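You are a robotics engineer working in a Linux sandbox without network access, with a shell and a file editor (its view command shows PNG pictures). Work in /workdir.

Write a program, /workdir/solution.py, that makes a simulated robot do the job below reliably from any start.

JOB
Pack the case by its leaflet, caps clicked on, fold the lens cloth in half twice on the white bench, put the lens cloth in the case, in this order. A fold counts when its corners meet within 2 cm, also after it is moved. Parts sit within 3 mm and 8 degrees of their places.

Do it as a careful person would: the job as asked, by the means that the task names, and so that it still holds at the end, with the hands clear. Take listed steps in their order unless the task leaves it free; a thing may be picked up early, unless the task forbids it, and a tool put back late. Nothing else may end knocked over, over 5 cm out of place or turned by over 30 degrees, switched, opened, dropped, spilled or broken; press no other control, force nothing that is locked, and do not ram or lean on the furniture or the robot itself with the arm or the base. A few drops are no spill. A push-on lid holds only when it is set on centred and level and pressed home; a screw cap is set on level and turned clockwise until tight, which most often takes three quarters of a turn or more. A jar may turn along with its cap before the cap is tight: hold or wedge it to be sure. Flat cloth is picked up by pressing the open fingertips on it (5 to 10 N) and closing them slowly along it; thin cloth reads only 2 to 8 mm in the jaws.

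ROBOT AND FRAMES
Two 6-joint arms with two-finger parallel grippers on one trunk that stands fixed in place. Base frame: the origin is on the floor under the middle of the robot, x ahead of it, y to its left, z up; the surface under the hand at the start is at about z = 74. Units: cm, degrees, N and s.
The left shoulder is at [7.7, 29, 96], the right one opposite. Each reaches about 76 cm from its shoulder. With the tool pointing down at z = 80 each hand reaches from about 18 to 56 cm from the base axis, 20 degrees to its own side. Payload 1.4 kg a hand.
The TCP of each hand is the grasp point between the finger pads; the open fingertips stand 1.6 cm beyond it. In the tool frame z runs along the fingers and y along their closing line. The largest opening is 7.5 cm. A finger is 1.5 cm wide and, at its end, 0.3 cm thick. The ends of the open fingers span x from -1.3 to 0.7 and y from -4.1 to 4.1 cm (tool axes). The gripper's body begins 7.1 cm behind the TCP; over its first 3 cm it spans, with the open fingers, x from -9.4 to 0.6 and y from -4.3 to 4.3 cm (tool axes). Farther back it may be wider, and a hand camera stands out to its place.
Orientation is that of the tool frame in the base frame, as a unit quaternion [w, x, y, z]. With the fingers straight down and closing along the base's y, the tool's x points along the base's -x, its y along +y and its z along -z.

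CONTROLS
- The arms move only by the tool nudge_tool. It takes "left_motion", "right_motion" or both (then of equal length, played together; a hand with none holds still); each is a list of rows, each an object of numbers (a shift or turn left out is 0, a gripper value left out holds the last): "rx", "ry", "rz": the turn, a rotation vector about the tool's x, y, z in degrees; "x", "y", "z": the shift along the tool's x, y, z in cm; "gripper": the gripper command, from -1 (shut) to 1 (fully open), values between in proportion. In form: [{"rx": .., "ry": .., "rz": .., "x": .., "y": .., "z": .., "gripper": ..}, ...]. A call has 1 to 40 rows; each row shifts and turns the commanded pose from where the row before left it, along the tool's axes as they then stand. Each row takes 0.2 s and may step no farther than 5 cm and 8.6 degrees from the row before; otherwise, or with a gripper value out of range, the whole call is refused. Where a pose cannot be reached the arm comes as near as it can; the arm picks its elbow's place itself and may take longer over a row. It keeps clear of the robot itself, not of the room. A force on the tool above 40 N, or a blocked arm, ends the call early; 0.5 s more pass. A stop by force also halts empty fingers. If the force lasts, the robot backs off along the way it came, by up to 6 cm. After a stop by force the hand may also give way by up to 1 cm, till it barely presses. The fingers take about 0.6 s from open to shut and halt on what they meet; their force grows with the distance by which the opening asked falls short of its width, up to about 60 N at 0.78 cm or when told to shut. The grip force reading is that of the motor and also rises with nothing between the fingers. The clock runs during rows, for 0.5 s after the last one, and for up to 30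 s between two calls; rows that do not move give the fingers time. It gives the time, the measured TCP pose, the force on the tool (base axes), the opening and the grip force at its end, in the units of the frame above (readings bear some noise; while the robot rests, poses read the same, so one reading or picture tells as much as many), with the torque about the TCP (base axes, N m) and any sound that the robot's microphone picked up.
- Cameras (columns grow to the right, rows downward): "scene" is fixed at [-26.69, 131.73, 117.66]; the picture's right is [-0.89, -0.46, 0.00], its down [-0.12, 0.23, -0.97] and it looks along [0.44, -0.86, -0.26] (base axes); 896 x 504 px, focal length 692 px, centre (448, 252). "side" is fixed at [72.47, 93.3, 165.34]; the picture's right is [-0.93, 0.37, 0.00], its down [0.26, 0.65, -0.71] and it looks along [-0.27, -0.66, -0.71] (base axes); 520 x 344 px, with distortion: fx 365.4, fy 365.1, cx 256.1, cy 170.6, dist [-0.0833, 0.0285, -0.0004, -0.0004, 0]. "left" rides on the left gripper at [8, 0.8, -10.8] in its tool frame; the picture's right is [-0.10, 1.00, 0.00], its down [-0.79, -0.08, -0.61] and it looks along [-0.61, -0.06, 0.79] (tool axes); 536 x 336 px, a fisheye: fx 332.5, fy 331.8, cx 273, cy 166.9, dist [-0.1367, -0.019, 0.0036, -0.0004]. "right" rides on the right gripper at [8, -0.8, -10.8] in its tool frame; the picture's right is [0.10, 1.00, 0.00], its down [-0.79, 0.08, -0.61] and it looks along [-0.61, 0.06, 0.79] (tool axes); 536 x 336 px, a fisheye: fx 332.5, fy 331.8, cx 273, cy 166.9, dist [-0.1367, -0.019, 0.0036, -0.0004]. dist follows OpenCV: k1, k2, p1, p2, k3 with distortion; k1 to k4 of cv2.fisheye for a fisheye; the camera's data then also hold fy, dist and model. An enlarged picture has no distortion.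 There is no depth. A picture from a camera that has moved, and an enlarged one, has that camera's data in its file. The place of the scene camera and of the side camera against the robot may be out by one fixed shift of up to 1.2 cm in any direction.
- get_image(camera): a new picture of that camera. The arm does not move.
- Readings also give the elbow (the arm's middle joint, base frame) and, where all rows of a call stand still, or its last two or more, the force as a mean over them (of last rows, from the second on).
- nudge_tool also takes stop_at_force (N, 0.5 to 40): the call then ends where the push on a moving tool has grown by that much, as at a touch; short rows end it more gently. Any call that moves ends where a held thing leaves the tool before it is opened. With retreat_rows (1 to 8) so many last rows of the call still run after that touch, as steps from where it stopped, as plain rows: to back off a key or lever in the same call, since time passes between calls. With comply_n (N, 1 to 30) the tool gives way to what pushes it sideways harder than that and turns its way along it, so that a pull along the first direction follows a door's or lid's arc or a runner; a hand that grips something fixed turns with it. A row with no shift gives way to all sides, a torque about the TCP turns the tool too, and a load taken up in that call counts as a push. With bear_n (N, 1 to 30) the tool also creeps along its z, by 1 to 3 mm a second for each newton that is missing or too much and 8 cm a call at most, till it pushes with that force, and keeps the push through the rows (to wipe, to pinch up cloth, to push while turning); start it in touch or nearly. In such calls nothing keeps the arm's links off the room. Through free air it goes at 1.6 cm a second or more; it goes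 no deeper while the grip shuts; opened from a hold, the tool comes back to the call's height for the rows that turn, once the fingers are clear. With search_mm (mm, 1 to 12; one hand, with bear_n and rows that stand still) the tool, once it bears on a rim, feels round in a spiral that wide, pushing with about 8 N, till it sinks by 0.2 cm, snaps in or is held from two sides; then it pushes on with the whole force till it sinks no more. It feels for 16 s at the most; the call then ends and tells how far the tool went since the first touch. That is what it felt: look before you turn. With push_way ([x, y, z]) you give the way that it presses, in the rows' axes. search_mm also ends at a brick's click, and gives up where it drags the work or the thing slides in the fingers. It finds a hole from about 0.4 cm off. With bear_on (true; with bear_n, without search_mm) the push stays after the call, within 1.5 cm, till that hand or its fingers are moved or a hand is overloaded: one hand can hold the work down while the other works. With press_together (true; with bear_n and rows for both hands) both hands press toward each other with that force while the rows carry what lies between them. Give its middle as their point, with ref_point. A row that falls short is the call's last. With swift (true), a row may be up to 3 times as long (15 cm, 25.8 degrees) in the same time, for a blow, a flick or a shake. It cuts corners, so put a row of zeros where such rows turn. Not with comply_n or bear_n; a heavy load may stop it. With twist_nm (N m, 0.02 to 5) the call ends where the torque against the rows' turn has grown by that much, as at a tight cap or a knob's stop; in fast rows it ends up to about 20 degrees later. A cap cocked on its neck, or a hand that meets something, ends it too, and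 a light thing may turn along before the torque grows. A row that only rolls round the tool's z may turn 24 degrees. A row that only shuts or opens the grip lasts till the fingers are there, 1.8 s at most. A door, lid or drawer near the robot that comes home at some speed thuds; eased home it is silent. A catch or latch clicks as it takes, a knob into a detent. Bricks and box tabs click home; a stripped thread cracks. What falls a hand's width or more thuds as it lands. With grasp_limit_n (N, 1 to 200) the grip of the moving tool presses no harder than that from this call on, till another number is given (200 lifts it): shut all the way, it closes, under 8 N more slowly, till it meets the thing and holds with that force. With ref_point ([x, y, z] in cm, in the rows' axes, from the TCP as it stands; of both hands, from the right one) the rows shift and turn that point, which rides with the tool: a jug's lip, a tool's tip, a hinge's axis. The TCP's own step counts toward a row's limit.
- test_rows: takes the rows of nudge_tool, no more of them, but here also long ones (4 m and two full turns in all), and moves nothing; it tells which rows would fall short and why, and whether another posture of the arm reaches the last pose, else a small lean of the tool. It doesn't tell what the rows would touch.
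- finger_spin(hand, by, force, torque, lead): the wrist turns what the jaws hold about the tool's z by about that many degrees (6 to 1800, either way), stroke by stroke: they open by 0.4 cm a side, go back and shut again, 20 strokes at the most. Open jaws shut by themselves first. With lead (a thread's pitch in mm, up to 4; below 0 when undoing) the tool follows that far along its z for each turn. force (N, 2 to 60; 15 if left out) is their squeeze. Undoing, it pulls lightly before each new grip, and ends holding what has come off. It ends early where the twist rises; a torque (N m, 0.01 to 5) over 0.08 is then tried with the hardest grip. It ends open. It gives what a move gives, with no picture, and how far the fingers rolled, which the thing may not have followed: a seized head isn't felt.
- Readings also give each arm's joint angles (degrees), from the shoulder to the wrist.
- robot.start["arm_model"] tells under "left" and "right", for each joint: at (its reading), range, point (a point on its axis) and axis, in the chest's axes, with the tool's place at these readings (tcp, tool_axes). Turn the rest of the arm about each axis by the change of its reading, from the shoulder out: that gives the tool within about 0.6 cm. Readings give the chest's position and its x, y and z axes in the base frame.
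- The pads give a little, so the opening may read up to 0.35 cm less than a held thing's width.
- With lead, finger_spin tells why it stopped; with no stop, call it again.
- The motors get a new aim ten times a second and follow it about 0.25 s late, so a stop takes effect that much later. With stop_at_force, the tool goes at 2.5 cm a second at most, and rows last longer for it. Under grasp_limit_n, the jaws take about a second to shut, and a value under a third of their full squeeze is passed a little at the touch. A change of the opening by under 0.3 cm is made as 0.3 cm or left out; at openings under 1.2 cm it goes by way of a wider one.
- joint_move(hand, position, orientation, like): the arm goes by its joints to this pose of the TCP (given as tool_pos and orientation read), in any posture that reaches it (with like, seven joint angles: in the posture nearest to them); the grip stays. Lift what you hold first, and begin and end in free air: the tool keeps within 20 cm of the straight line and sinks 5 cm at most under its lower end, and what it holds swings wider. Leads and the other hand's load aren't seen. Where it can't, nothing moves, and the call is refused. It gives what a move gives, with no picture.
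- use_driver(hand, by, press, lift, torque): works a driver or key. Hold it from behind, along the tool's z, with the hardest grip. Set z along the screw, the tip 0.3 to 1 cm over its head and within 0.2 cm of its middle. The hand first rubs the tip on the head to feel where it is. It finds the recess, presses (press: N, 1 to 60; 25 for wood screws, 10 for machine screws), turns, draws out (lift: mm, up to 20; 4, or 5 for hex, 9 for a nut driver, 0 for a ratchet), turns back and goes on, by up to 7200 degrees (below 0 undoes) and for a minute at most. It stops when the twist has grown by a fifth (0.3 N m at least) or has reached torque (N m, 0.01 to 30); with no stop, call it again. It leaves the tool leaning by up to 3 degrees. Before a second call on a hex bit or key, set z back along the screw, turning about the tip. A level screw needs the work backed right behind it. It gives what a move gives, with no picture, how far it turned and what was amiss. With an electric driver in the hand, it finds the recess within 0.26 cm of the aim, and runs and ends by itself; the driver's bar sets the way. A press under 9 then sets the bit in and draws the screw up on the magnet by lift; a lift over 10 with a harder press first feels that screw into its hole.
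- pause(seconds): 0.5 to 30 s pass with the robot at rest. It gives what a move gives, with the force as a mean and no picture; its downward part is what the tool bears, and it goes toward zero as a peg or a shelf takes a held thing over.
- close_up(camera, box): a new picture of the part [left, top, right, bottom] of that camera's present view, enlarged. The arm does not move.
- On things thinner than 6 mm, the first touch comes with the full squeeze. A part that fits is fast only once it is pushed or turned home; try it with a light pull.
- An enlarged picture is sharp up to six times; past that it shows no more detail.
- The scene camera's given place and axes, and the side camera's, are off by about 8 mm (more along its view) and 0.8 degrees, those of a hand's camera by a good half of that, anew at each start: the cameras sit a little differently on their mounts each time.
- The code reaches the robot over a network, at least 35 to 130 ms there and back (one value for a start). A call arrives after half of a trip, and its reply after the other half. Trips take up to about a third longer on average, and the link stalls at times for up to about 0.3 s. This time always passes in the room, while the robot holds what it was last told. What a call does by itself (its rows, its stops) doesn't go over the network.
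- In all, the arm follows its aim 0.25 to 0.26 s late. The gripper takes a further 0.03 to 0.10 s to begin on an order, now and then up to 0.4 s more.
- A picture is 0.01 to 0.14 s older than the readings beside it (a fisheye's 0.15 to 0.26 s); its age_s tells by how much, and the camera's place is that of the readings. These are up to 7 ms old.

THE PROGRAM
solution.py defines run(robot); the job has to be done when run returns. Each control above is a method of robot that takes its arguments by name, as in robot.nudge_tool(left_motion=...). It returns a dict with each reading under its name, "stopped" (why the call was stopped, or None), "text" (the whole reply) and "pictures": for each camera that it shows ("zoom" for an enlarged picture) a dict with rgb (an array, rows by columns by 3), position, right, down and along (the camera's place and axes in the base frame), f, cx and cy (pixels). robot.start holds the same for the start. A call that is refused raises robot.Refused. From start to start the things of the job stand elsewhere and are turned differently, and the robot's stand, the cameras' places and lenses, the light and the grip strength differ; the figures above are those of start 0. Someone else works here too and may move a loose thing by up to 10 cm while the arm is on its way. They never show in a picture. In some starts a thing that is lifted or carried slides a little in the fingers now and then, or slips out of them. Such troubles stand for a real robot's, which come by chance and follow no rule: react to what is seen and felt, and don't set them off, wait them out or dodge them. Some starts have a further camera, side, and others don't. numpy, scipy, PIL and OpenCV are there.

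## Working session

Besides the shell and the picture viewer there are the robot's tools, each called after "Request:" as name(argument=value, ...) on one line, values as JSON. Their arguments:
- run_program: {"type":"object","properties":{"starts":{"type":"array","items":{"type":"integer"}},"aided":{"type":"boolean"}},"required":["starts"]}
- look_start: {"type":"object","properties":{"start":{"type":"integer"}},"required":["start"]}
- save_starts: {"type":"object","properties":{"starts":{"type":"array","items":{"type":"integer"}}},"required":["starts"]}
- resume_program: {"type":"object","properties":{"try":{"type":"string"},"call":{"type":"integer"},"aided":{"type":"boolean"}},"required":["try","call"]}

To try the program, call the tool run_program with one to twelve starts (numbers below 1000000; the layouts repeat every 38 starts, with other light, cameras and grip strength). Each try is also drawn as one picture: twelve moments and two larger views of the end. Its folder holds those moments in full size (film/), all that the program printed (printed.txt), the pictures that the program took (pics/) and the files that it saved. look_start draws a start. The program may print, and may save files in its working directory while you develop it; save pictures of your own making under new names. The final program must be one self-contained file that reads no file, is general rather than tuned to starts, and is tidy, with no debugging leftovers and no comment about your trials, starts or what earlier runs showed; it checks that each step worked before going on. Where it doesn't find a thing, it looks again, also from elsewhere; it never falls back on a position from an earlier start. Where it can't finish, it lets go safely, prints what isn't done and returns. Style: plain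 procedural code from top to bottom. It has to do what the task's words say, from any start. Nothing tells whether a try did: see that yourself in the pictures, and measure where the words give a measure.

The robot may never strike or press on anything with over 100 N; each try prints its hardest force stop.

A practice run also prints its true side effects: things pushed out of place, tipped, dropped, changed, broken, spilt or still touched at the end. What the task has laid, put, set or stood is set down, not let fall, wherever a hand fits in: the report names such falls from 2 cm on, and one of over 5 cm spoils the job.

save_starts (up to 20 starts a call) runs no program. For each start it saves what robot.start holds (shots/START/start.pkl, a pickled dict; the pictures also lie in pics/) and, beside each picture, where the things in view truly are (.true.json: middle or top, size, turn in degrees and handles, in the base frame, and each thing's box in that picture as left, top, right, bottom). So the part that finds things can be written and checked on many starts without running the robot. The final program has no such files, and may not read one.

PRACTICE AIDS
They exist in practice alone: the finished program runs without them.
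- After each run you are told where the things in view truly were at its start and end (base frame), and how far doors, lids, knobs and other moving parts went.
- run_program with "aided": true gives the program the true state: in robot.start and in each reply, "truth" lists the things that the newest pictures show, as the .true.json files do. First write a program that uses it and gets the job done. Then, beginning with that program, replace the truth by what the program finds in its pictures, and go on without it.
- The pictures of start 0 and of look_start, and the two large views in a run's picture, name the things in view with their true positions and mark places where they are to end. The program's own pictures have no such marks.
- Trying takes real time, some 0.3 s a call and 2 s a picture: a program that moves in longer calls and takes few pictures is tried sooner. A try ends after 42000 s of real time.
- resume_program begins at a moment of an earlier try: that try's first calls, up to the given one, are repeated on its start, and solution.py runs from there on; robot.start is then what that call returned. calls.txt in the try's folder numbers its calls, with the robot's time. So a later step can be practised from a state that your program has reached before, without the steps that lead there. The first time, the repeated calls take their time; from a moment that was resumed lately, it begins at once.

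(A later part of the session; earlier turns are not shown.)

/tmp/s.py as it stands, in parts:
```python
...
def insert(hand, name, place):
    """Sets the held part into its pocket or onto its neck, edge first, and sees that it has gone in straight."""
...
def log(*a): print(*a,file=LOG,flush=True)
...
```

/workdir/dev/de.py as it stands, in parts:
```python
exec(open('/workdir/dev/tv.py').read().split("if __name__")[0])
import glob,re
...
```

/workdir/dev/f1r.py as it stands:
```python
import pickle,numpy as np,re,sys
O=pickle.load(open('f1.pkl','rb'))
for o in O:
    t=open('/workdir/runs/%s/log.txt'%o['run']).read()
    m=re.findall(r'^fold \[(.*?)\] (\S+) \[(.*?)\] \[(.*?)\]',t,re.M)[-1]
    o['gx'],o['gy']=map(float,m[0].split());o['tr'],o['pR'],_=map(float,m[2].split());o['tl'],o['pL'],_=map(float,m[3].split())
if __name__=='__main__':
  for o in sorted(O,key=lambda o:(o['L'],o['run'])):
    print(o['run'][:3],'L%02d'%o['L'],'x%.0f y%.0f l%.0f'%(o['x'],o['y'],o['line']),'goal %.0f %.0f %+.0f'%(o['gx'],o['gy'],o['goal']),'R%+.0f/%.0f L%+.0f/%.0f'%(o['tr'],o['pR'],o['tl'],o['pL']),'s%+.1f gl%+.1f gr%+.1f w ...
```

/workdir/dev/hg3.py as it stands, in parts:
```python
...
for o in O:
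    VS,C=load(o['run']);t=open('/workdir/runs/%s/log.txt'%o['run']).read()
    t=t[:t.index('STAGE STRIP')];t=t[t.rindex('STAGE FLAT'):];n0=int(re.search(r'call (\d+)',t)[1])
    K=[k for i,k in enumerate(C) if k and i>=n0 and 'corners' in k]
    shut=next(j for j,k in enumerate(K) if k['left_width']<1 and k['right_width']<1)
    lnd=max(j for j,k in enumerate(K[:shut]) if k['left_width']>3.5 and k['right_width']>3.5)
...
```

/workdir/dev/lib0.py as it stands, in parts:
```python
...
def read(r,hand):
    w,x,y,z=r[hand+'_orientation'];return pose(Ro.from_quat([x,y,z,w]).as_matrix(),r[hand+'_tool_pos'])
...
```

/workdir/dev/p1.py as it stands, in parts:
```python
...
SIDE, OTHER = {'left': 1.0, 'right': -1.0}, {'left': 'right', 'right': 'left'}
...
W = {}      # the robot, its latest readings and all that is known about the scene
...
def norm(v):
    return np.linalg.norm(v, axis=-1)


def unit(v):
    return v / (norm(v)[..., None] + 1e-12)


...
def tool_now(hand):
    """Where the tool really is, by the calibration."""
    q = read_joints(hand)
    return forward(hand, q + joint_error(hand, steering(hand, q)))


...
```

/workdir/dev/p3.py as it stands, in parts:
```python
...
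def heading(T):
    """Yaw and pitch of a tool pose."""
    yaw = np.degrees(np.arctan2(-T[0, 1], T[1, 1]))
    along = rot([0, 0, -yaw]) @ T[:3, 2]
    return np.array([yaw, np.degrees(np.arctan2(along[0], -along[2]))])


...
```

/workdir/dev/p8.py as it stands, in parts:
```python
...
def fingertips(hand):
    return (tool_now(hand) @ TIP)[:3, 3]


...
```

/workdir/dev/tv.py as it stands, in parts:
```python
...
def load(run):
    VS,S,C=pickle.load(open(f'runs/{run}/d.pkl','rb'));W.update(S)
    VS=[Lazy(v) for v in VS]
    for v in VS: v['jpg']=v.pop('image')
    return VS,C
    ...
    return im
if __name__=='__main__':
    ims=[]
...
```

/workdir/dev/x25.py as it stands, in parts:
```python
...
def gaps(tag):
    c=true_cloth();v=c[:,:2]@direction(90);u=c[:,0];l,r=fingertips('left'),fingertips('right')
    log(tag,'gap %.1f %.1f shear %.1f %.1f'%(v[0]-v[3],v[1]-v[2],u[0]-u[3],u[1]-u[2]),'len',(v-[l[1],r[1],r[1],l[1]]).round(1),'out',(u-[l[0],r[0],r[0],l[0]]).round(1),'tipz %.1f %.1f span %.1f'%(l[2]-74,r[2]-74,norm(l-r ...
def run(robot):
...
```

Request:
run_program(starts=[5172,5175,5177,5179,5184,5190,5194,5196,5198,5199,5201,5205], aided=true)

```text
start 5172: the program ran to its end; ended at 311 s after 165 calls; force stops 0; side effects: none; picture: runs/129_start5172/film.png
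truly, at the start (base frame, cm): polish tin middle [31.2, -34.3, 75.6], turned -82.0 degrees; eye loupe middle [37.9, -22.4, 75.8], turned -93.0 degrees; lens brush middle [37.7, -28.2, 77.8], turned 51.0 degrees; dust blower middle [34.0, -43.2, 78.6], turned 106.0 degrees; swab tube middle [38.0, -8.8, 77.5], turned -84.0 degrees; lens cleaner middle [29.7, -26.4, 78.1], turned -116.0 degrees; cleaner cap middle [36.3, -3.0, 75.3], turned 171.0 degrees; swab cap middle [28.4, -4.0, 74.7], turned -64.0 degrees; polish cap middle [29.4, -19.3, 74.6], turned -78.0 degrees; lens cloth middle [47.6, 25.7, 74.0], its own corners [[33.2, 40.5, 74.1], [32.8, 12.4, 74.1], [61.1, 11.4, 74.1], [61.6, 39.5, 74.1]], 100% lying open; white bench top [59.0, -1.5, 74.0], turned -90.0 degrees; case top [53.0, -25.9, 74.5], turned -90.0 degrees; blue case middle [53.0, -19.5, 75.2], turned -90.0 degrees
truly, at the end (base frame, cm): polish tin middle [31.2, -34.3, 75.6], turned -82.0 degrees; eye loupe middle [37.9, -22.4, 75.8], turned -93.0 degrees; lens brush middle [37.7, -28.2, 77.8], turned 51.0 degrees; dust blower middle [34.0, -43.2, 78.6], turned 106.0 degrees; swab tube middle [38.0, -8.8, 77.5], turned -84.0 degrees; lens cleaner middle [29.7, -26.4, 78.1], turned -116.0 degrees; cleaner cap middle [36.3, -3.0, 75.3], turned 171.0 degrees; swab cap middle [28.4, -4.0, 74.7], turned -64.0 degrees; polish cap middle [29.4, -19.3, 74.6], turned -78.0 degrees; lens cloth middle [45.1, 15.7, 74.5], its own corners [[53.3, 20.6, 74.2], [53.7, 19.8, 75.1], [53.3, 20.2, 74.8], [52.9, 20.2, 74.1]], 27% lying open; white bench top [59.0, -1.5, 74.0], turned -90.0 degrees; case top [53.0, -25.9, 74.5], turned -90.0 degrees; lamp hood middle [47.5, 78.0, 76.8], turned -90.0 degrees
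fold 1 gap 0.2 -0.5 shear -0.1 -0.2 rel2 1.3/0.9

start 5175: the program ran to its end; ended at 308 s after 160 calls; force stops 0; side effects: none; picture: runs/129_start5175/film.png
truly, at the start (base frame, cm): polish tin middle [43.4, -37.6, 75.6], turned 42.0 degrees; eye loupe middle [34.4, -46.5, 75.8], turned 152.0 degrees; lens brush middle [44.0, -51.9, 77.8], turned -9.0 degrees; dust blower middle [35.2, -36.9, 78.6], turned -162.0 degrees; swab tube middle [35.6, -5.1, 77.5], turned -11.0 degrees; lens cleaner middle [41.9, -13.5, 78.1], turned -81.0 degrees; cleaner cap middle [32.6, -11.4, 75.3], turned 15.0 degrees; swab cap middle [36.3, -22.2, 74.7], turned -86.0 degrees; polish cap middle [42.9, -28.5, 74.6], turned -90.0 degrees; lens cloth middle [51.3, 12.5, 74.0], its own corners [[39.1, 29.1, 74.1], [34.8, 1.3, 74.1], [62.7, -3.5, 74.1], [67.0, 24.3, 74.1]], 100% lying open; white bench top [64.0, -11.5, 74.0], turned -90.0 degrees; case top [58.0, -35.9, 74.5], turned -90.0 degrees; blue case middle [58.0, -29.5, 75.2], turned -90.0 degrees
truly, at the end (base frame, cm): polish tin middle [43.4, -37.6, 75.6], turned 42.0 degrees; eye loupe middle [34.4, -46.5, 75.8], turned 152.0 degrees; lens brush middle [44.0, -51.9, 77.8], turned -9.0 degrees; dust blower middle [35.2, -36.9, 78.6], turned -162.0 degrees; swab tube middle [35.6, -5.1, 77.5], turned -11.0 degrees; lens cleaner middle [41.9, -13.5, 78.1], turned -81.0 degrees; cleaner cap middle [32.6, -11.4, 75.3], turned 15.0 degrees; swab cap middle [36.6, -16.8, 74.7], turned -74.0 degrees; polish cap middle [42.9, -28.5, 74.6], turned -90.0 degrees; lens cloth middle [42.6, 17.9, 74.5], its own corners [[51.1, 23.1, 74.1], [50.0, 23.9, 75.3], [48.7, 23.3, 75.5], [51.1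, 21.1, 74.1]], 28% lying open; white bench top [64.0, -11.5, 74.0], turned -90.0 degrees; case top [58.0, -35.9, 74.5], turned -90.0 degrees; spot lens middle [42.5, 71.5, 74.5], turned -90.0 degrees; lamp hood middle [52.5, 68.0, 76.8], turned -90.0 degrees
fold 1 gap 0.1 -0.9 shear 0.4 0.5 rel2 3.5/3.3

start 5177: the program ran to its end; ended at 346 s after 174 calls; force stops 0; side effects: none; picture: runs/129_start5177/film.png
truly, at the start (base frame, cm): polish tin middle [53.3, -41.5, 75.6], turned -95.0 degrees; eye loupe middle [44.3, -42.1, 75.8], turned -132.0 degrees; lens brush middle [38.7, -37.8, 77.8], turned -90.0 degrees; dust blower middle [41.2, -32.2, 78.6], turned -104.0 degrees; swab tube middle [43.7, -1.0, 77.5], turned 175.0 degrees; lens cleaner middle [43.8, -10.0, 78.1], turned -67.0 degrees; cleaner cap middle [37.1, -3.0, 75.3], turned 165.0 degrees; swab cap middle [37.5, -13.6, 74.7], turned -15.0 degrees; polish cap middle [40.8, -20.0, 74.6], turned -3.0 degrees; lens cloth middle [46.6, 22.4, 74.0], its own corners [[30.4, 35.2, 74.1], [33.7, 7.2, 74.1], [61.9, 10.1, 74.1], [58.6, 38.0, 74.1]], 100% lying open; white bench top [64.0, -1.5, 74.0], turned -90.0 degrees; case top [58.0, -25.9, 74.5], turned -90.0 degrees
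truly, at the end (base frame, cm): polish tin middle [53.3, -41.5, 75.6], turned -95.0 degrees; eye loupe middle [44.3, -42.1, 75.8], turned -132.0 degrees; lens brush middle [38.7, -37.8, 77.8], turned -90.0 degrees; dust blower middle [41.2, -32.2, 78.6], turned -104.0 degrees; swab tube middle [43.7, -1.0, 77.5], turned 175.0 degrees; lens cleaner middle [44.2, -10.3, 78.1], turned -68.0 degrees; cleaner cap middle [37.1, -3.0, 75.3], turned 165.0 degrees; swab cap middle [37.5, -13.6, 74.7], turned -15.0 degrees; polish cap middle [40.8, -20.0, 74.6], turned -3.0 degrees; lens cloth middle [42.9, 12.0, 74.5], its own corners [[49.9, 18.0, 74.2], [50.0, 18.3, 74.9], [49.8, 18.7, 75.2], [49.5, 18.1, 74.1]], 27% lying open; white bench top [64.0, -1.5, 74.0], turned -90.0 degrees; case top [58.0, -25.9, 74.5], turned -90.0 degrees
fold 1 gap -0.3 -0.1 shear -0.4 -0.4 rel2 1.3/0.7

start 5179: the program ran to its end; ended at 292 s after 160 calls; force stops 0; side effects: none; picture: runs/129_start5179/film.png
truly, at the start (base frame, cm): polish tin middle [38.0, -22.0, 75.6], turned -149.0 degrees; eye loupe middle [39.4, -46.9, 75.8], turned -65.0 degrees; lens brush middle [28.4, -19.5, 77.8], turned 173.0 degrees; dust blower middle [30.0, -39.6, 78.6], turned -156.0 degrees; swab tube middle [38.0, -32.6, 77.5], turned -173.0 degrees; lens cleaner middle [34.2, -14.1, 78.1], turned 105.0 degrees; cleaner cap middle [33.0, -5.1, 75.3], turned 153.0 degrees; swab cap middle [38.8, -6.2, 74.7], turned -56.0 degrees; polish cap middle [29.2, -28.3, 74.6], turned 79.0 degrees; lens cloth middle [51.2, 20.3, 74.0], its own corners [[39.4, 37.3, 74.1], [34.4, 9.7, 74.1], [62.2, 4.1, 74.1], [67.3, 31.7, 74.1]], 100% lying open; white bench top [59.0,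 -6.5, 74.0], turned -90.0 degrees; case top [53.0, -30.9, 74.5], turned -90.0 degrees; blue case middle [53.0, -24.5, 75.2], turned -90.0 degrees
truly, at the end (base frame, cm): polish tin middle [38.0, -22.0, 75.6], turned -149.0 degrees; eye loupe middle [39.4, -46.9, 75.8], turned -65.0 degrees; lens brush middle [28.4, -19.5, 77.8], turned 173.0 degrees; dust blower middle [30.0, -39.6, 78.6], turned -156.0 degrees; swab tube middle [38.0, -32.6, 77.5], turned -173.0 degrees; lens cleaner middle [34.2, -14.1, 78.1], turned 105.0 degrees; cleaner cap middle [33.0, -5.1, 75.3], turned 153.0 degrees; swab cap middle [38.8, -6.2, 74.7], turned -56.0 degrees; polish cap middle [29.2, -28.3, 74.6], turned 79.0 degrees; lens cloth middle [41.0, 13.9, 74.4], its own corners [[48.0, 20.8, 74.2], [47.8, 20.1, 75.0], [47.5, 20.2, 75.2], [47.8, 20.4, 74.1]], 26% lying open; white bench top [59.0, -6.5, 74.0], turned -90.0 degrees; case top [53.0, -30.9, 74.5], turned -90.0 degrees; lamp hood middle [47.5, 73.0, 76.8], turned -90.0 degrees; spot lens middle [37.5, 76.5, 74.5], turned -90.0 degrees
fold 1 gap 0.3 -0.3 shear -0.1 -0.1 rel2 1.3/0.8

start 5184: the program ran to its end; ended at 359 s after 185 calls; force stops 0; side effects: none; picture: runs/129_start5184/film.png
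truly, at the start (base frame, cm): polish tin middle [29.6, -48.2, 75.6], turned -25.0 degrees; eye loupe middle [34.9, -38.5, 75.8], turned -33.0 degrees; lens brush middle [37.1, -10.3, 77.8], turned -92.0 degrees; dust blower middle [47.9, -50.8, 78.6], turned 155.0 degrees; swab tube middle [39.2, -18.5, 77.5], turned -17.0 degrees; lens cleaner middle [38.2, -27.8, 78.1], turned 75.0 degrees; cleaner cap middle [28.9, -7.1, 75.3], turned 17.0 degrees; swab cap middle [32.0, -21.4, 74.7], turned -118.0 degrees; polish cap middle [30.3, -27.8, 74.6], turned 95.0 degrees; lens cloth middle [44.5, 19.3, 74.0], its own corners [[28.4, 32.2, 74.1], [31.5, 4.2, 74.1], [59.7, 6.9, 74.1], [56.6, 34.8, 74.1]], 100% lying open; white bench top [59.0, -6.5, 74.0], turned -90.0 degrees; case top [53.0, -30.9, 74.5], turned -90.0 degrees; blue case middle [53.0, -24.5, 75.2], turned -90.0 degrees
truly, at the end (base frame, cm): polish tin middle [29.6, -48.2, 75.6], turned -25.0 degrees; eye loupe middle [34.9, -38.5, 75.8], turned -33.0 degrees; lens brush middle [37.1, -10.3, 77.8], turned -92.0 degrees; dust blower middle [47.9, -50.8, 78.6], turned 155.0 degrees; swab tube middle [39.2, -18.5, 77.5], turned -17.0 degrees; lens cleaner middle [38.2, -27.8, 78.1], turned 75.0 degrees; cleaner cap middle [28.9, -7.1, 75.3], turned 17.0 degrees; swab cap middle [32.0, -21.4, 74.7], turned -118.0 degrees; polish cap middle [30.3, -27.8, 74.6], turned 95.0 degrees; lens cloth middle [41.3, 19.1, 74.5], its own corners [[48.3, 26.0, 74.1], [48.3, 25.9, 75.5], [46.7, 26.8, 74.7], [48.8, 23.3, 74.1]], 27% lying open; white bench top [59.0, -6.5, 74.0], turned -90.0 degrees; case top [53.0, -30.9, 74.5], turned -90.0 degrees; lamp hood middle [47.5, 73.0, 76.8], turned -90.0 degrees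; spot lens middle [37.5, 76.5, 74.5], turned -90.0 degrees
fold 1 gap 2.2 -0.1 shear 0.3 0.4 rel2 4.1/4.1

start 5190: the program ran to its end; ended at 313 s after 160 calls; force stops 0; side effects: none; picture: runs/129_start5190/film.png
truly, at the start (base frame, cm): polish tin middle [49.0, -54.1, 75.6], turned -162.0 degrees; eye loupe middle [41.4, -50.0, 75.8], turned 3.0 degrees; lens brush middle [36.5, -15.7, 77.8], turned -137.0 degrees; dust blower middle [50.1, -47.1, 78.6], turned 0.0 degrees; swab tube middle [35.7, -32.0, 77.5], turned -96.0 degrees; lens cleaner middle [36.0, -7.7, 78.1], turned 35.0 degrees; cleaner cap middle [29.1, -2.5, 75.3], turned 54.0 degrees; swab cap middle [29.4, -8.0, 74.7], turned -114.0 degrees; polish cap middle [28.9, -26.9, 74.6], turned -93.0 degrees; lens cloth middle [45.4, 16.6, 74.0], its own corners [[27.5, 26.9, 74.1], [34.8, -0.2, 74.1], [62.3, 6.6, 74.1], [55.1, 33.8, 74.1]], 100% lying open; white bench top [59.0, -6.5, 74.0], turned -90.0 degrees; case top [53.0, -30.9, 74.5], turned -90.0 degrees; blue case middle [53.0, -24.5, 75.2], turned -90.0 degrees
truly, at the end (base frame, cm): polish tin middle [49.0, -54.1, 75.6], turned -162.0 degrees; eye loupe middle [41.4, -50.0, 75.8], turned 3.0 degrees; lens brush middle [36.5, -15.7, 77.8], turned -137.0 degrees; dust blower middle [50.1, -47.1, 78.6], turned 0.0 degrees; swab tube middle [35.7, -32.0, 77.5], turned -96.0 degrees; lens cleaner middle [36.0, -7.7, 78.1], turned 35.0 degrees; cleaner cap middle [29.1, -2.5, 75.3], turned 54.0 degrees; swab cap middle [29.4, -8.0, 74.7], turned -114.0 degrees; polish cap middle [28.9, -26.9, 74.6], turned -93.0 degrees; lens cloth middle [41.6, 20.4, 74.4], its own corners [[48.7, 26.2,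 74.2], [48.5, 27.3, 74.6], [47.9, 27.7, 74.9], [47.9, 26.7, 74.1]], 28% lying open; white bench top [59.0, -6.5, 74.0], turned -90.0 degrees; case top [53.0, -30.9, 74.5], turned -90.0 degrees; lamp hood middle [47.5, 73.0, 76.8], turned -90.0 degrees
fold 1 gap -0.7 -0.3 shear -0.7 -0.6 rel2 1.8/1.7

start 5194: the program ran to its end; ended at 328 s after 168 calls; force stops 0; side effects: none; picture: runs/129_start5194/film.png
truly, at the start (base frame, cm): polish tin middle [24.5, -43.8, 75.6], turned -166.0 degrees; eye loupe middle [31.7, -46.7, 75.8], turned -68.0 degrees; lens brush middle [36.9, -8.7, 77.8], turned 71.0 degrees; dust blower middle [27.4, -25.4, 78.6], turned -96.0 degrees; swab tube middle [21.1, -27.7, 77.5], turned 174.0 degrees; lens cleaner middle [30.7, -11.7, 78.1], turned -71.0 degrees; cleaner cap middle [26.6, -4.8, 75.3], turned -125.0 degrees; swab cap middle [34.0, -21.5, 74.7], turned 68.0 degrees; polish cap middle [30.3, -33.4, 74.6], turned 87.0 degrees; lens cloth middle [45.2, 15.0, 74.0], its own corners [[28.1, 26.5, 74.1], [33.5, -1.1, 74.1], [61.4, 3.9, 74.1], [56.0, 31.5, 74.1]], 100% lying open; white bench top [54.0, -11.5, 74.0], turned -90.0 degrees; case top [48.0, -35.9, 74.5], turned -90.0 degrees; blue case middle [48.0, -29.5, 75.2], turned -90.0 degrees
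truly, at the end (base frame, cm): polish tin middle [24.5, -43.8, 75.6], turned -166.0 degrees; eye loupe middle [31.7, -46.7, 75.8], turned -68.0 degrees; lens brush middle [36.9, -8.7, 77.8], turned 71.0 degrees; dust blower middle [27.4, -25.4, 78.6], turned -96.0 degrees; swab tube middle [21.1, -27.7, 77.5], turned 174.0 degrees; lens cleaner middle [30.7, -11.7, 78.1], turned -71.0 degrees; cleaner cap middle [26.6, -4.8, 75.3], turned -125.0 degrees; swab cap middle [34.0, -21.5, 74.7], turned 68.0 degrees; polish cap middle [30.3, -33.4, 74.6], turned 87.0 degrees; lens cloth middle [43.5, 18.0, 74.4], its own corners [[51.2, 23.8, 74.2], [51.2, 23.4, 75.0], [50.9, 23.6, 75.3], [50.8, 23.5, 74.1]], 27% lying open; white bench top [54.0, -11.5, 74.0], turned -90.0 degrees; case top [48.0, -35.9, 74.5], turned -90.0 degrees; lamp hood middle [42.5, 68.0, 76.8], turned -90.0 degrees; spot lens middle [32.5, 71.5, 74.5], turned -90.0 degrees; blue case middle [48.0, -29.5, 75.2], turned -90.0 degrees; lamp hood middle [52.5, 68.0, 76.8], turned -90.0 degrees
fold 1 gap 0.2 -0.1 shear -0.3 -0.2 rel2 1.2/0.5

start 5196: the program ran to its end; ended at 304 s after 163 calls; force stops 0; side effects: none; picture: runs/129_start5196/film.png
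truly, at the start (base frame, cm): polish tin middle [31.9, -49.0, 75.6], turned 156.0 degrees; eye loupe middle [27.2, -8.5, 75.8], turned -173.0 degrees; lens brush middle [28.0, -39.9, 77.8], turned 86.0 degrees; dust blower middle [27.3, -31.8, 78.6], turned -60.0 degrees; swab tube middle [22.6, -0.5, 77.5], turned 57.0 degrees; lens cleaner middle [34.0, -23.5, 78.1], turned -11.0 degrees; cleaner cap middle [20.8, -12.0, 75.3], turned 12.0 degrees; swab cap middle [34.5, -6.0, 74.7], turned -114.0 degrees; polish cap middle [25.0, -22.5, 74.6], turned -104.0 degrees; lens cloth middle [37.3, 14.9, 74.0], its own corners [[20.5, 26.9, 74.1], [25.1, -0.9, 74.1], [53.2, 3.3, 74.1], [48.6, 31.1, 74.1]], 100% lying open; white bench top [54.0, -6.5, 74.0], turned -90.0 degrees; case top [48.0, -30.9, 74.5], turned -90.0 degrees; blue case middle [48.0, -24.5, 75.2], turned -90.0 degrees
truly, at the end (base frame, cm): polish tin middle [31.9, -49.0, 75.6], turned 156.0 degrees; eye loupe middle [27.2, -8.5, 75.8], turned -173.0 degrees; lens brush middle [28.0, -39.9, 77.8], turned 86.0 degrees; dust blower middle [27.3, -31.8, 78.6], turned -60.0 degrees; swab tube middle [22.6, -0.5, 77.5], turned 57.0 degrees; lens cleaner middle [34.0, -23.5, 78.1], turned -11.0 degrees; cleaner cap middle [20.8, -12.0, 75.3], turned 12.0 degrees; swab cap middle [34.5, -6.0, 74.7], turned -114.0 degrees; polish cap middle [25.0, -22.5, 74.6], turned -104.0 degrees; lens cloth middle [37.5, 12.9, 74.4], its own corners [[42.1, 21.4, 74.2], [42.3, 21.6, 75.0], [41.0, 21.4, 75.4], [41.9, 20.5, 74.1]], 28% lying open; white bench top [54.0, -6.5, 74.0], turned -90.0 degrees; case top [48.0, -30.9, 74.5], turned -90.0 degrees; lamp hood middle [42.5, 73.0, 76.8], turned -90.0 degrees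; spot lens middle [32.5, 76.5, 74.5], turned -90.0 degrees; blue case middle [48.0, -24.5, 75.2], turned -90.0 degrees; lamp hood middle [52.5, 73.0, 76.8], turned -90.0 degrees
fold 1 gap 0.7 -0.2 shear -0.0 0.1 rel2 1.8/1.3

start 5198: the program ran to its end; ended at 332 s after 164 calls; force stops 0; side effects: none; picture: runs/129_start5198/film.png
truly, at the start (base frame, cm): polish tin middle [40.2, -47.1, 75.6], turned -83.0 degrees; eye loupe middle [38.0, -30.1, 75.8], turned 155.0 degrees; lens brush middle [36.6, -22.4, 77.8], turned -58.0 degrees; dust blower middle [31.2, -43.0, 78.6], turned -77.0 degrees; swab tube middle [24.5, -21.0, 77.5], turned 141.0 degrees; lens cleaner middle [35.8, -13.5, 78.1], turned 143.0 degrees; cleaner cap middle [41.7, -3.5, 75.3], turned -29.0 degrees; swab cap middle [30.8, -3.3, 74.7], turned 1.0 degrees; polish cap middle [30.8, -22.9, 74.6], turned -96.0 degrees; lens cloth middle [46.5, 15.8, 74.0], its own corners [[27.8, 24.5, 74.1], [37.6, -1.7, 74.1], [64.3, 7.4, 74.1], [54.6, 33.8, 74.1]], 100% lying open; white bench top [59.0, -6.5, 74.0], turned -90.0 degrees; case top [53.0, -30.9, 74.5], turned -90.0 degrees; blue case middle [53.0, -24.5, 75.2], turned -90.0 degrees
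truly, at the end (base frame, cm): polish tin middle [40.2, -47.1, 75.6], turned -83.0 degrees; eye loupe middle [38.0, -30.1, 75.8], turned 155.0 degrees; lens brush middle [36.6, -22.4, 77.8], turned -58.0 degrees; dust blower middle [31.2, -43.0, 78.6], turned -77.0 degrees; swab tube middle [24.5, -21.0, 77.5], turned 141.0 degrees; lens cleaner middle [35.8, -13.5, 78.1], turned 143.0 degrees; cleaner cap middle [41.7, -3.5, 75.3], turned -29.0 degrees; swab cap middle [30.8, -3.3, 74.7], turned 1.0 degrees; polish cap middle [30.8, -22.9, 74.6], turned -96.0 degrees; lens cloth middle [41.5, 13.7, 74.4], its own corners [[48.4, 20.0, 74.2], [47.8, 21.2, 75.1], [47.3, 21.3, 75.3], [48.0, 19.8, 74.1]], 28% lying open; white bench top [59.0, -6.5, 74.0], turned -90.0 degrees; case top [53.0, -30.9, 74.5], turned -90.0 degrees; lamp hood middle [47.5, 73.0, 76.8], turned -90.0 degrees; spot lens middle [37.5, 76.5, 74.5], turned -90.0 degrees
fold 1 gap 0.1 -0.3 shear -0.3 -0.4 rel2 2.0/1.7

start 5199: the program ran to its end; ended at 383 s after 195 calls; force stops 0; side effects: none; picture: runs/129_start5199/film.png
truly, at the start (base frame, cm): polish tin middle [51.3, -58.2, 75.6], turned 174.0 degrees; eye loupe middle [38.6, -42.1, 75.8], turned 130.0 degrees; lens brush middle [39.8, -29.0, 77.8], turned 91.0 degrees; dust blower middle [46.3, -45.0, 78.6], turned 27.0 degrees; swab tube middle [38.0, -14.0, 77.5], turned -73.0 degrees; lens cleaner middle [47.5, -13.6, 78.1], turned 67.0 degrees; cleaner cap middle [39.0, -5.4, 75.3], turned 16.0 degrees; swab cap middle [46.6, -23.0, 74.7], turned 4.0 degrees; polish cap middle [37.8, -34.8, 74.6], turned -165.0 degrees; lens cloth middle [61.0, 10.7, 74.0], its own corners [[45.4, 24.2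, 74.1], [47.4, -3.8, 74.1], [75.7, -2.4, 74.1], [73.8, 25.7, 74.1]], 100% lying open; white bench top [69.0, -11.5, 74.0], turned -90.0 degrees; case top [63.0, -35.9, 74.5], turned -90.0 degrees; blue case middle [63.0, -29.5, 75.2], turned -90.0 degrees
truly, at the end (base frame, cm): polish tin middle [51.3, -58.2, 75.6], turned 174.0 degrees; eye loupe middle [38.6, -42.1, 75.8], turned 130.0 degrees; lens brush middle [39.8, -29.0, 77.8], turned 91.0 degrees; dust blower middle [46.3, -45.0, 78.6], turned 27.0 degrees; swab tube middle [38.0, -14.0, 77.5], turned -73.0 degrees; lens cleaner middle [47.5, -13.6, 78.1], turned 67.0 degrees; cleaner cap middle [39.0, -5.4, 75.3], turned 16.0 degrees; swab cap middle [46.6, -23.0, 74.7], turned 4.0 degrees; polish cap middle [37.8, -34.8, 74.6], turned -165.0 degrees; lens cloth middle [45.7, 14.0, 74.4], its own corners [[53.2, 20.2, 74.2], [53.0, 19.5, 75.1], [52.7, 19.6, 75.4], [52.9, 20.0, 74.1]], 26% lying open; white bench top [69.0, -11.5, 74.0], turned -90.0 degrees; case top [63.0, -35.9, 74.5], turned -90.0 degrees; spot lens middle [47.5, 71.5, 74.5], turned -90.0 degrees; lamp hood middle [57.5, 68.0, 76.8], turned -90.0 degrees
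fold 1 gap -0.0 -0.2 shear -0.5 -0.4 rel2 1.4/0.8

start 5201: the program ran to its end; ended at 329 s after 174 calls; force stops 0; side effects: none; picture: runs/129_start5201/film.png
truly, at the start (base frame, cm): polish tin middle [53.5, -48.6, 75.6], turned -31.0 degrees; eye loupe middle [34.9, -36.9, 75.8], turned 24.0 degrees; lens brush middle [44.1, -18.2, 77.8], turned -146.0 degrees; dust blower middle [42.5, -24.7, 78.6], turned -19.0 degrees; swab tube middle [43.8, -45.5, 77.5], turned 70.0 degrees; lens cleaner middle [44.2, -5.4, 78.1], turned 149.0 degrees; cleaner cap middle [39.0, -12.3, 75.3], turned -94.0 degrees; swab cap middle [32.2, -6.5, 74.7], turned 108.0 degrees; polish cap middle [35.4, -26.6, 74.6], turned -93.0 degrees; lens cloth middle [48.3, 18.5, 74.0], its own corners [[30.3, 28.5, 74.1], [38.0, 1.5, 74.1], [65.4, 8.8, 74.1], [57.7, 35.8, 74.1]], 100% lying open; white bench top [64.0, -6.5, 74.0], turned -90.0 degrees; case top [58.0, -30.9, 74.5], turned -90.0 degrees; blue case middle [58.0, -24.5, 75.2], turned -90.0 degrees
truly, at the end (base frame, cm): polish tin middle [53.5, -48.6, 75.6], turned -31.0 degrees; eye loupe middle [34.9, -36.9, 75.8], turned 24.0 degrees; lens brush middle [44.1, -18.2, 77.8], turned -146.0 degrees; dust blower middle [42.5, -24.7, 78.6], turned -19.0 degrees; swab tube middle [43.8, -45.5, 77.5], turned 70.0 degrees; lens cleaner middle [51.5, -5.7, 75.7], turned 87.0 degrees; cleaner cap middle [39.0, -12.3, 75.3], turned -94.0 degrees; swab cap middle [32.2, -6.5, 74.7], turned 108.0 degrees; polish cap middle [35.4, -26.6, 74.6], turned -93.0 degrees; lens cloth middle [43.1, 12.8, 74.6], its own corners [[49.0, 19.5, 74.2], [48.9, 20.4, 75.0], [48.6, 20.5, 75.1], [48.8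, 18.8, 74.1]], 27% lying open; white bench top [64.0, -6.5, 74.0], turned -90.0 degrees; case top [58.0, -30.9, 74.5], turned -90.0 degrees; spot lens middle [42.5, 76.5, 74.5], turned -90.0 degrees; lamp hood middle [52.5, 73.0, 76.8], turned -90.0 degrees
fold 1 gap 0.5 -0.3 shear -0.4 -0.4 rel2 2.0/1.7

start 5205: the program ran to its end; ended at 334 s after 177 calls; force stops 0; side effects: none; picture: runs/129_start5205/film.png
truly, at the start (base frame, cm): polish tin middle [39.8, -46.5, 75.6], turned 29.0 degrees; eye loupe middle [27.1, -30.8, 75.8], turned 98.0 degrees; lens brush middle [32.3, -48.7, 77.8], turned 157.0 degrees; dust blower middle [25.4, -47.4, 78.6], turned -102.0 degrees; swab tube middle [34.0, -21.8, 77.5], turned -12.0 degrees; lens cleaner middle [32.8, -6.8, 78.1], turned 87.0 degrees; cleaner cap middle [27.2, -4.9, 75.3], turned 129.0 degrees; swab cap middle [31.9, -12.5, 74.7], turned 155.0 degrees; polish cap middle [25.6, -22.6, 74.6], turned -92.0 degrees; lens cloth middle [40.9, 20.4, 74.0], its own corners [[30.1, 38.1, 74.1], [23.5, 10.7, 74.1], [51.0, 3.6, 74.1], [57.5, 31.0, 74.1]], 100% lying open; white bench top [54.0, -6.5, 74.0], turned -90.0 degrees; case top [48.0, -30.9, 74.5], turned -90.0 degrees; blue case middle [48.0, -24.5, 75.2], turned -90.0 degrees
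truly, at the end (base frame, cm): polish tin middle [39.8, -46.5, 75.6], turned 29.0 degrees; eye loupe middle [27.1, -30.8, 75.8], turned 98.0 degrees; lens brush middle [32.3, -48.7, 77.8], turned 157.0 degrees; dust blower middle [25.4, -47.4, 78.6], turned -102.0 degrees; swab tube middle [34.0, -21.8, 77.5], turned -12.0 degrees; lens cleaner middle [32.8, -6.8, 78.1], turned 87.0 degrees; cleaner cap middle [27.2, -4.9, 75.3], turned 129.0 degrees; swab cap middle [31.9, -12.5, 74.7], turned 155.0 degrees; polish cap middle [25.6, -22.6, 74.6], turned -92.0 degrees; lens cloth middle [40.9, 21.1, 74.6], its own corners [[46.8, 28.5, 74.1], [48.4, 28.0, 75.2], [44.0, 28.4, 75.2], [47.4, 27.3, 74.1]], 28% lying open; white bench top [54.0, -6.5, 74.0], turned -90.0 degrees; case top [48.0, -30.9, 74.5], turned -90.0 degrees; lamp hood middle [42.5, 73.0, 76.8], turned -90.0 degrees; spot lens middle [32.5, 76.5, 74.5], turned -90.0 degrees; blue case middle [48.0, -24.5, 75.2], turned -90.0 degrees; lamp hood middle [52.5, 73.0, 76.8], turned -90.0 degrees
fold 1 gap 0.4 -1.2 shear 0.8 0.7 rel2 4.4/4.4
```

```bash
cd /workdir/dev; python3 f1.py 129 >/dev/null; python3 f1r.py; python3 hg3.py; python3 sv3.py 129; for s in 5175 5184 5205; do sed -n '/STAGE FLAT/,/STAGE STRIP/p' ../runs/129_start$s/log.txt | grep -v cost | cut -c1-200; done
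```

```text
129 L04 x47 y26 l88 goal 47 8 -10 R+0/35 L+0/15 s+0.2 gl+0.2 gr-0.5 w0.15 0.16 
129 L07 x51 y13 l80 goal 46 8 -10 R-24/25 L+0/15 s-0.5 gl+0.1 gr-0.9 w0.18 0.13 
129 L09 x45 y21 l95 goal 48 6 +0 R+0/25 L+0/15 s+0.4 gl-0.3 gr-0.1 w0.14 0.18 
129 L11 x51 y21 l78 goal 47 8 +0 R+0/25 L+0/15 s+0.1 gl+0.3 gr-0.3 w0.15 0.18 
129 L16 x44 y20 l95 goal 47 9 +0 R+0/25 L+0/15 s-0.4 gl+2.2 gr-0.1 w0.42 0.18 
129 L22 x45 y17 l104 goal 48 14 +0 R+0/35 L+0/15 s+0.6 gl-0.7 gr-0.3 w0.14 0.17 
129 L26 x45 y15 l99 goal 48 11 +0 R+0/25 L+0/15 s+0.2 gl+0.3 gr-0.1 w0.16 0.16 
129 L28 x37 y15 l98 goal 44 8 +20 R+0/25 L+0/15 s-0.1 gl+0.8 gr-0.2 w0.15 0.16 
129 L30 x46 y16 l109 goal 47 6 +0 R+0/35 L+0/5 s+0.4 gl+0.1 gr-0.3 w0.15 0.16 
129 L31 x54 y14 l97 goal 51 8 +0 R+0/40 L+0/15 s+0.4 gl+0.0 gr-0.2 w0.16 0.16 
129 L33 x48 y20 l96 goal 48 6 +0 R+12/35 L+0/15 s+0.4 gl+0.5 gr-0.3 w0.18 0.21 
129 L37 x43 y22 l76 goal 46 14 +0 R+0/25 L+0/15 s-0.7 gl+0.4 gr-1.2 w0.15 0.15 
129 L22 gl -.7 lay -1.1 -.9 -.9 -.8 -.7 hang +1.0 +.3 land +.1 -.3 shut +2.3 -1.3 tip +.3 +.3 +.0 +.0 vis +1.0 w4.0
129 L09 gl -.3 lay -.3 -.3 -.3 -.3 -.3 hang +.4 +.3 land +.0 -.2 shut +1.9 -1.5 tip +.3 +.3 +.1 +.1 vis +.0 w4.0
129 L31 gl +.0 lay +.2 -.1 -.1 +.1 -.0 hang +.6 +.2 land -.0 +.0 shut +1.8 -1.7 tip +.7 +.8 +.8 +.4 vis -.2 w4.3
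129 L07 gl +.1 lay +.5 +.6 +.1 +.1 +.1 hang +.9 -.5 land -.1 -.1 shut +1.6 -2.0 tip +.1 -.0 -.2 -.2 vis -.2 w4.2
129 L30 gl +.1 lay +.2 -.0 -.0 +.1 +.1 hang +1.1 +.1 land -.1 -.3 shut +1.7 -1.5 tip +.4 +.5 +.3 +.2 vis -.7 w4.0
129 L04 gl +.2 lay +.3 +.2 +.2 +.2 +.2 hang +.4 -.1 land +.2 -.1 shut +1.5 -1.9 tip +.5 +.2 +.1 +.0 vis -1.1 w4.3
129 L11 gl +.3 lay +.4 +.3 +.3 +.4 +.3 hang +.9 -.2 land +.0 -.1 shut +1.5 -2.0 tip +.3 +.6 +.4 -.1 vis -.6 w4.3
129 L26 gl +.3 lay -.0 -.1 -.0 +.3 +.2 hang +.4 -.1 land +.1 -.1 shut +1.8 -1.7 tip +.2 +.3 +.2 +.1 vis -.4 w4.0
129 L37 gl +.4 lay +1.3 +.7 +.6 +.5 +.4 hang +.4 -1.4 land +.0 +.0 shut +1.7 -2.2 tip +.3 +.3 +.2 -.0 vis -1.2 w4.3
129 L33 gl +.5 lay +.4 +.4 +.5 +.6 +.5 hang +.4 -.5 land -.2 +.2 shut +2.2 -1.3 tip +.6 +.7 +.4 +.5 vis -.1 w4.0
129 L28 gl +.8 lay +.8 +.8 +.7 +.8 +.7 hang +.7 -.1 land +.1 -.2 shut +1.6 -1.9 tip +.2 +.1 -.1 -.1 vis -.7 w4.0
129 L16 gl +2.2 lay +3.3 +2.4 +2.3 +2.2 +2.2 hang +1.5 +.4 land +.0 +.0 shut +2.1 -2.0 tip +.3 +.5 +.3 -.1 vis -1.0 w4.3
-0.2 129:5199 x1 curl +.2 Pv -.3 -.3 -.5 -.5 drift +.8 line 91  +0  -1  +2  +0 -rbb pk -10 14.1 14.1 z +1.8 +1.9 w 0.48
-0.2 129:5179 x1 curl -.0 Pv -.3 +.0 -.4 -.4 drift +.8 line 91  +0  +2  +2  +0 -bbb pk -3 14.2 13.1 z +2.1 +2.1 w 0.44
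-0.0 129:5184 x2 curl -.3 Pv +1.7 +1.5 +1.6 +1.7 drift +3.0 line 89  +6  +8 +11  +0 rrbb pk +1 14.8 13.5 z +1.8 +1.6 w 0.33
+0.3 129:5172 x1 curl +.6 Pv -.6 -.2 -.2 -.3 drift +1.0 line 81  +2  +2  +1  +0 rbbb pk -10 14.1 14.1 z +1.8 +1.3 w 0.40
+0.4 129:5196 x1 curl +.3 Pv +.2 +.7 +.7 +.6 drift +.7 line 109  +0  +3  +2  +0 -bbb pk -2 14.0 14.1 z +1.8 +1.9 w 0.41
+0.5 129:5194 x1 curl +.2 Pv -.7 -.3 -.2 -.1 drift +1.0 line 89  +0  +1  +1  +0 -bbb pk -10 14.3 14.0 z +1.8 +2.0 w 0.39
+0.7 129:5175 x1 curl +.3 Pv +.5 +.9 +1.1 +1.2 drift +4.0 line 79  +9 +10 +10  +0 rrbb pk +1 14.2 14.4 z +1.5 +1.5 w 0.31
+0.8 129:5190 x1 curl +.2 Pv +.3 +.4 +1.1 +1.0 drift +2.0 line 90  +3  +4  +5  +0 rrbb pk +0 15.2 14.0 z +1.7 +.8 w 0.34
+0.9 129:5201 x1 curl +.1 Pv +.4 +.7 +1.4 +1.3 drift +1.8 line 91  +0  +2  +1  +0 -rbb pk +4 15.2 15.0 z +1.6 +1.6 w 0.39
+1.0 129:5177 x1 curl +.3 Pv -.6 -.1 +.5 +.5 drift +.2 line 89  +0  -2  -0  +0 -bbb pk -1 14.7 13.7 z +1.9 +2.1 w 0.48
+1.2 129:5198 x1 curl +.2 Pv +.0 +.8 +1.3 +1.3 drift +1.4 line 90  +1  +5  +6  +0 rbbb pk +1 14.5 13.8 z +1.7 +2.0 w 0.47
+2.9 129:5205 x1 curl +.2 Pv -2.6 -3.1 +.3 +.3 drift +2.5 line 89  +7  +7 +12  +0 r-bb pk +4 14.0 15.6 z +.3 +1.7 w 0.35
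STAGE FLAT call 34 76.3 153 (array([50.83, 13.33]), 79.93093872070312, 27.78188133239746, 29.028730392456055)
  MOVED 36 swab cap [ 36.3 -22.2  74.7] [ 36.6 -16.8  74.7] 0 send follow
aim right [62.56 -3.07] None -0.745016105397306
aim left [66.57 24.16] [39.13 29.32] 0.6644486516865993
fold [46.39  7.62] -10 [-24.  25.   0.] [ 0. 15.  0.]
   ! 65 None right hand out of reach, approached as far as the arm can: row 6 (row 6: the arm would meet the other arm; short by 0.4 cm and 0.0 degrees)
   ! 67 None left hand out of reach, approached as far as the arm can: row 22 (row 22: joint 4 at its end (1 is at the shoulder); short by 2.5 cm and 4.0 degrees)
STAGE STRIP call 73 188.3 466 (array([47.32, 13.62]), 78.58415985107422, 14.434164047241211, 27.721282958984375)
STAGE FLAT call 38 83.9 170 (array([43.54, 19.24]), 94.57392120361328, 27.410831451416016, 28.567136764526367)
aim right [60.21  6.91] [31.45  4.35] -0.671911333993132
aim left [55.35 33.71] [27.71 31.72] 0.447427673698005
fold [47.25  9.16] 0 [ 0. 25.  0.] [ 0. 15.  0.]
STAGE STRIP call 79 212.2 501 (array([46.99, 14.81]), 88.8982925415039, 13.915602684020996, 27.840911865234375)
STAGE FLAT call 53 104.9 210 (array([41.55, 21.5 ]), 76.34235382080078, 27.67545509338379, 28.647178649902344)
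aim right [52.99  5.01] [25.26 11.72] -0.11213400483287561
aim left [57.84 31.69] [30.72 38.47] 0.3288126596473747
fold [46.5  13.64] 0 [ 0. 25.  0.] [ 0. 15.  0.]
STAGE STRIP call 90 219.3 476 (array([45.75, 19.28]), 88.81881713867188, 14.081953048706055, 27.82387924194336)
```

```bash
cd /workdir/dev; cat > hg4.py <<'E'
exec(open('/workdir/dev/tv.py').read().split("if __name__")[0])
import re
sys.path.insert(0,'/workdir/dev');import stg
for a in sys.argv[1:]:
    r,s,h=a.split(':');run=r+'_start'+s;h={'l':'left','r':'right'}[h];idx=[0,3] if h=='left' else [1,2]
    VS,C=load(run);t=open('/workdir/runs/%s/log.txt'%run).read()
    t=t[:t.index('STAGE STRIP')];t=t[t.rindex('STAGE FLAT'):];n0=int(re.search(r'call (\d+)',t)[1])
    K=[(i,k) for i,k in enumerate(C) if k and i>=n0 and 'corners' in k]
    shut=next(j for j,(i,k) in enumerate(K) if k['left_width']<1 and k['right_width']<1)
    c=K[0][1]['corners'];A=unit(c[2]+c[3]-c[0]-c[1]);L=unit(c[0]+c[3]-c[1]-c[2])*-SIDE[h];M=np.c_[A,L,[0,0,1]];o=c[idx].mean(0)
    print(a)
    for i,k in K[shut-4:shut+7]:
        W['reply']=k;p=fingertips(h);q=(k['corners'][idx]-o)@M;T=tool_now(h)
        print(' ',i,k.get('by','')[:6],'tip',stg.f(*(p-o)@M),'w%.2f'%k[h+'_width'],'near',stg.f(*q[0]),'far',stg.f(*q[1]),'d',norm(k['corners'][idx]-p).round(1),'span %.1f'%norm(fingertips('left')-fingertips('right')),np.round(heading(T)))
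E
python3 hg4.py 129:5205:r 128:5205:r 129:5184:l 120:4339:r 2>&1 | head -60; ls ../runs | grep 120_ | tr '\n' ' '
```

```text
129:5205:r
  66 press  tip -1.0 +.9 -.1 w4.10 near -14.1 +.2 +.0 far +14.2 -.3 +.0 d [13.1 15.3] span 25.5 [65. 25.]
  67 gather tip -.9 +1.0 -.2 w1.43 near -12.8 -.1 +.0 far +12.6 -.2 +.0 d [11.9 13.6] span 25.5 [65. 25.]
  68 press  tip -.9 +1.1 +.0 w1.40 near -12.8 -.1 +.0 far +12.6 -.2 +.0 d [12.  13.6] span 25.4 [65. 25.]
  69 press  tip -.9 +1.1 +.0 w1.40 near -12.8 -.1 +.0 far +12.6 -.2 +.0 d [12.  13.6] span 25.3 [65. 25.]
  70 gather tip -.9 +1.2 +.1 w0.15 near -11.9 -.4 +.0 far +11.8 -.2 +.0 d [11.1 12.8] span 25.2 [65. 26.]
  71 press  tip -.9 +1.3 +.1 w0.15 near -11.9 -.4 +.0 far +11.9 -.1 +.0 d [11.1 12.9] span 25.2 [65. 26.]
  72 press  tip -.9 +1.3 +.1 w0.15 near -11.9 -.4 +.0 far +11.9 -.1 +.0 d [11.1 12.9] span 25.2 [65. 26.]
  73 follow tip -1.1 +1.1 +1.1 w0.15 near -11.9 -.7 +.0 far +11.8 -.2 +.0 d [11.1 13. ] span 25.2 [65. 26.]
  74 follow tip -1.0 +1.1 +2.5 w0.15 near -11.5 -.6 +.0 far +11.5 -.0 +.0 d [10.9 12.8] span 25.1 [65. 25.]
  75 follow tip -1.2 +1.2 +15.5 w0.15 near -2.8 -.4 +4.3 far +.9 +.3 +2.9 d [11.4 12.8] span 24.9 [79. 24.]
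  76 follow tip -9.9 +20.7 +14.0 w0.15 near -12.3 +21.5 +2.3 far -11.4 +22.4 +.6 d [12.  13.6] span 24.4 [28. 43.]
128:5205:r
  65 press  tip -.9 +.7 -.0 w4.17 near -14.1 +.2 +.0 far +13.9 -.4 +.0 d [13.2 14.9] span 25.8 [67. 25.]
  66 gather tip -.9 +.7 -.1 w1.27 near -12.8 -.0 +.0 far +12.6 -.2 +.0 d [11.9 13.5] span 25.8 [67. 25.]
  67 press  tip -.8 +.8 +.1 w1.25 near -12.8 -.0 +.0 far +12.6 -.2 +.0 d [12.  13.5] span 25.7 [67. 25.]
  68 press  tip -.9 +.8 +.1 w1.25 near -12.7 -.0 +.0 far +12.6 -.2 +.0 d [11.9 13.5] span 25.7 [67. 25.]
  69 gather tip -.8 +.8 +.1 w0.17 near -12.7 -.0 +.0 far +11.8 -.4 +.0 d [12.  12.6] span 25.7 [67. 25.]
  70 press  tip -.7 +.8 +.2 w0.17 near -12.7 -.0 +.0 far +11.8 -.4 +.0 d [12.1 12.6] span 25.7 [67. 25.]
  71 press  tip -.7 +.8 +.2 w0.17 near -12.7 -.0 +.0 far +11.8 -.4 +.0 d [12.1 12.6] span 25.7 [67. 25.]
  72 follow tip -.8 +.8 +1.4 w0.17 near -12.7 -.2 +.0 far +11.8 -.3 +.0 d [12.1 12.7] span 25.6 [67. 25.]
  73 follow tip -.9 +.8 +2.9 w0.17 near -12.3 -.3 +.0 far +11.4 -.0 +.0 d [11.8 12.7] span 25.6 [67. 25.]
  74 follow tip -.9 +.9 +15.8 w0.17 near -.0 +.5 +2.9 far +.8 +.6 +2.8 d [13.  13.1] span 25.3 [80. 25.]
  75 follow tip -10.0 +20.5 +14.1 w0.17 near -11.4 +22.9 +1.7 far -10.5 +20.7 +.8 d [12.6 13.3] span 25.0 [16. 39.]
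129:5184:l
  55 press  tip -.8 +1.6 -.6 w4.29 near -14.2 -.3 +.0 far +14.2 +.2 +.0 d [13.5 15. ] span 25.8 [93. 15.]
  56 gather tip -1.2 +1.5 -.6 w1.21 near -12.9 -.0 +.0 far +12.7 -.0 +.0 d [11.7 14. ] span 25.8 [93. 15.]
  57 press  tip -1.2 +1.5 -.6 w1.25 near -12.7 -.1 +.0 far +12.8 +.0 +.0 d [11.6 14.1] span 25.7 [93. 15.]
  58 press  tip -1.2 +1.5 -.5 w1.23 near -12.7 -.1 +.0 far +12.8 +.0 +.0 d [11.6 14.1] span 25.6 [93. 15.]
  59 gather tip -1.2 +1.5 -.5 w0.42 near -12.1 -.2 +.0 far +12.2 -.1 +.0 d [11.  13.5] span 25.7 [93. 15.]
  60 press  tip -1.2 +1.5 -.5 w0.42 near -12.1 -.2 +.0 far +12.2 -.1 +.0 d [11.  13.5] span 25.6 [93. 15.]
  61 press  tip -1.1 +1.5 -.5 w0.40 near -12.1 -.2 +.0 far +12.2 -.1 +.0 d [11.  13.4] span 25.6 [93. 15.]
  62 follow tip -1.3 +1.5 +.9 w0.13 near -12.1 -.2 +.0 far +12.5 +.1 +.0 d [10.9 13.9] span 25.7 [93. 15.]
  63 follow tip -1.5 +1.5 +2.8 w0.13 near -11.9 -.2 +.0 far +11.5 -.2 +.0 d [10.9 13.4] span 25.7 [93. 15.]
  64 follow tip -1.5 +1.5 +16.4 w0.13 near -.6 -.9 +4.4 far +1.2 -.7 +5.9 d [12.3 11.1] span 25.4 [99. 15.]
  65 follow tip +16.9 +2.7 +14.6 w0.07 near +19.4 +2.5 +3.3 far +19.4 +4.3 +4.9 d [11.6 10.2] span 25.2 [16. 26.]
120:4339:r
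  46 press  tip -1.0 +.8 -.4 w4.00 near -14.2 +.3 +.0 far +13.9 -.4 +.0 d [13.2 14.9] span 26.2 [90. 24.]
  47 gather tip -.9 +.8 -.4 w1.39 near -13.0 +.5 +.0 far +12.5 -.4 +.0 d [12.1 13.4] span 26.1 [90. 25.]
  48 press  tip -.9 +1.0 -.2 w1.38 near -13.0 +.5 +.0 far +12.5 -.4 +.0 d [12.1 13.5] span 26.0 [90. 25.]
  49 press  tip -.9 +1.0 -.2 w1.38 near -13.0 +.5 +.0 far +12.5 -.4 +.0 d [12.1 13.5] span 26.1 [90. 25.]
  50 gather tip -.8 +1.0 -.2 w0.19 near -11.5 +.2 +.0 far +12.0 -.6 +.0 d [10.7 12.9] span 26.0 [90. 25.]
  51 press  tip -.8 +1.1 -.0 w0.19 near -11.5 +.2 +.0 far +12.0 -.6 +.0 d [10.8 12.9] span 26.0 [90. 25.]
  52 press  tip -.8 +1.0 -.1 w0.19 near -11.5 +.2 +.0 far +12.0 -.6 +.0 d [10.8 12.9] span 26.0 [90. 25.]
  53 follow tip -.8 +1.2 +1.2 w0.19 near -11.6 +.1 +.0 far +11.8 -.4 +.0 d [10.9 12.7] span 25.8 [90. 25.]
  54 follow tip -.9 +1.0 +2.9 w0.19 near -11.0 +.0 +.0 far +11.2 -.4 +.0 d [10.6 12.5] span 26.0 [90. 25.]
  55 follow tip -.9 +1.3 +16.2 w0.19 near -4.2 -.4 +7.9 far -1.5 +.5 +3.6 d [ 9.1 12.6] span 25.5 [92. 35.]
  56 follow tip -14.8 +28.0 +14.1 w0.18 near -15.3 +29.3 +1.9 far -15.5 +28.1 +1.1 d [12.3 13. ] span 25.5 [18. 49.]
120_start4336 120_start4339 120_start4341 120_start4343 120_start4348 120_start4354 120_start4358 120_start4360 120_start4362 120_start4363 120_start4365 120_start4366 
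```

```bash
cd /workdir/dev; python3 - <<'E'
t=open('p3.py').read()
for n in ('press','follow','send','anchor','settle'):
    a=t.index('def %s('%n);print(t[a:t.find('\n\n\n',a)])
E
```

```text
Traceback (most recent call last):
  File "<stdin>", line 3, in <module>
ValueError: substring not found
```

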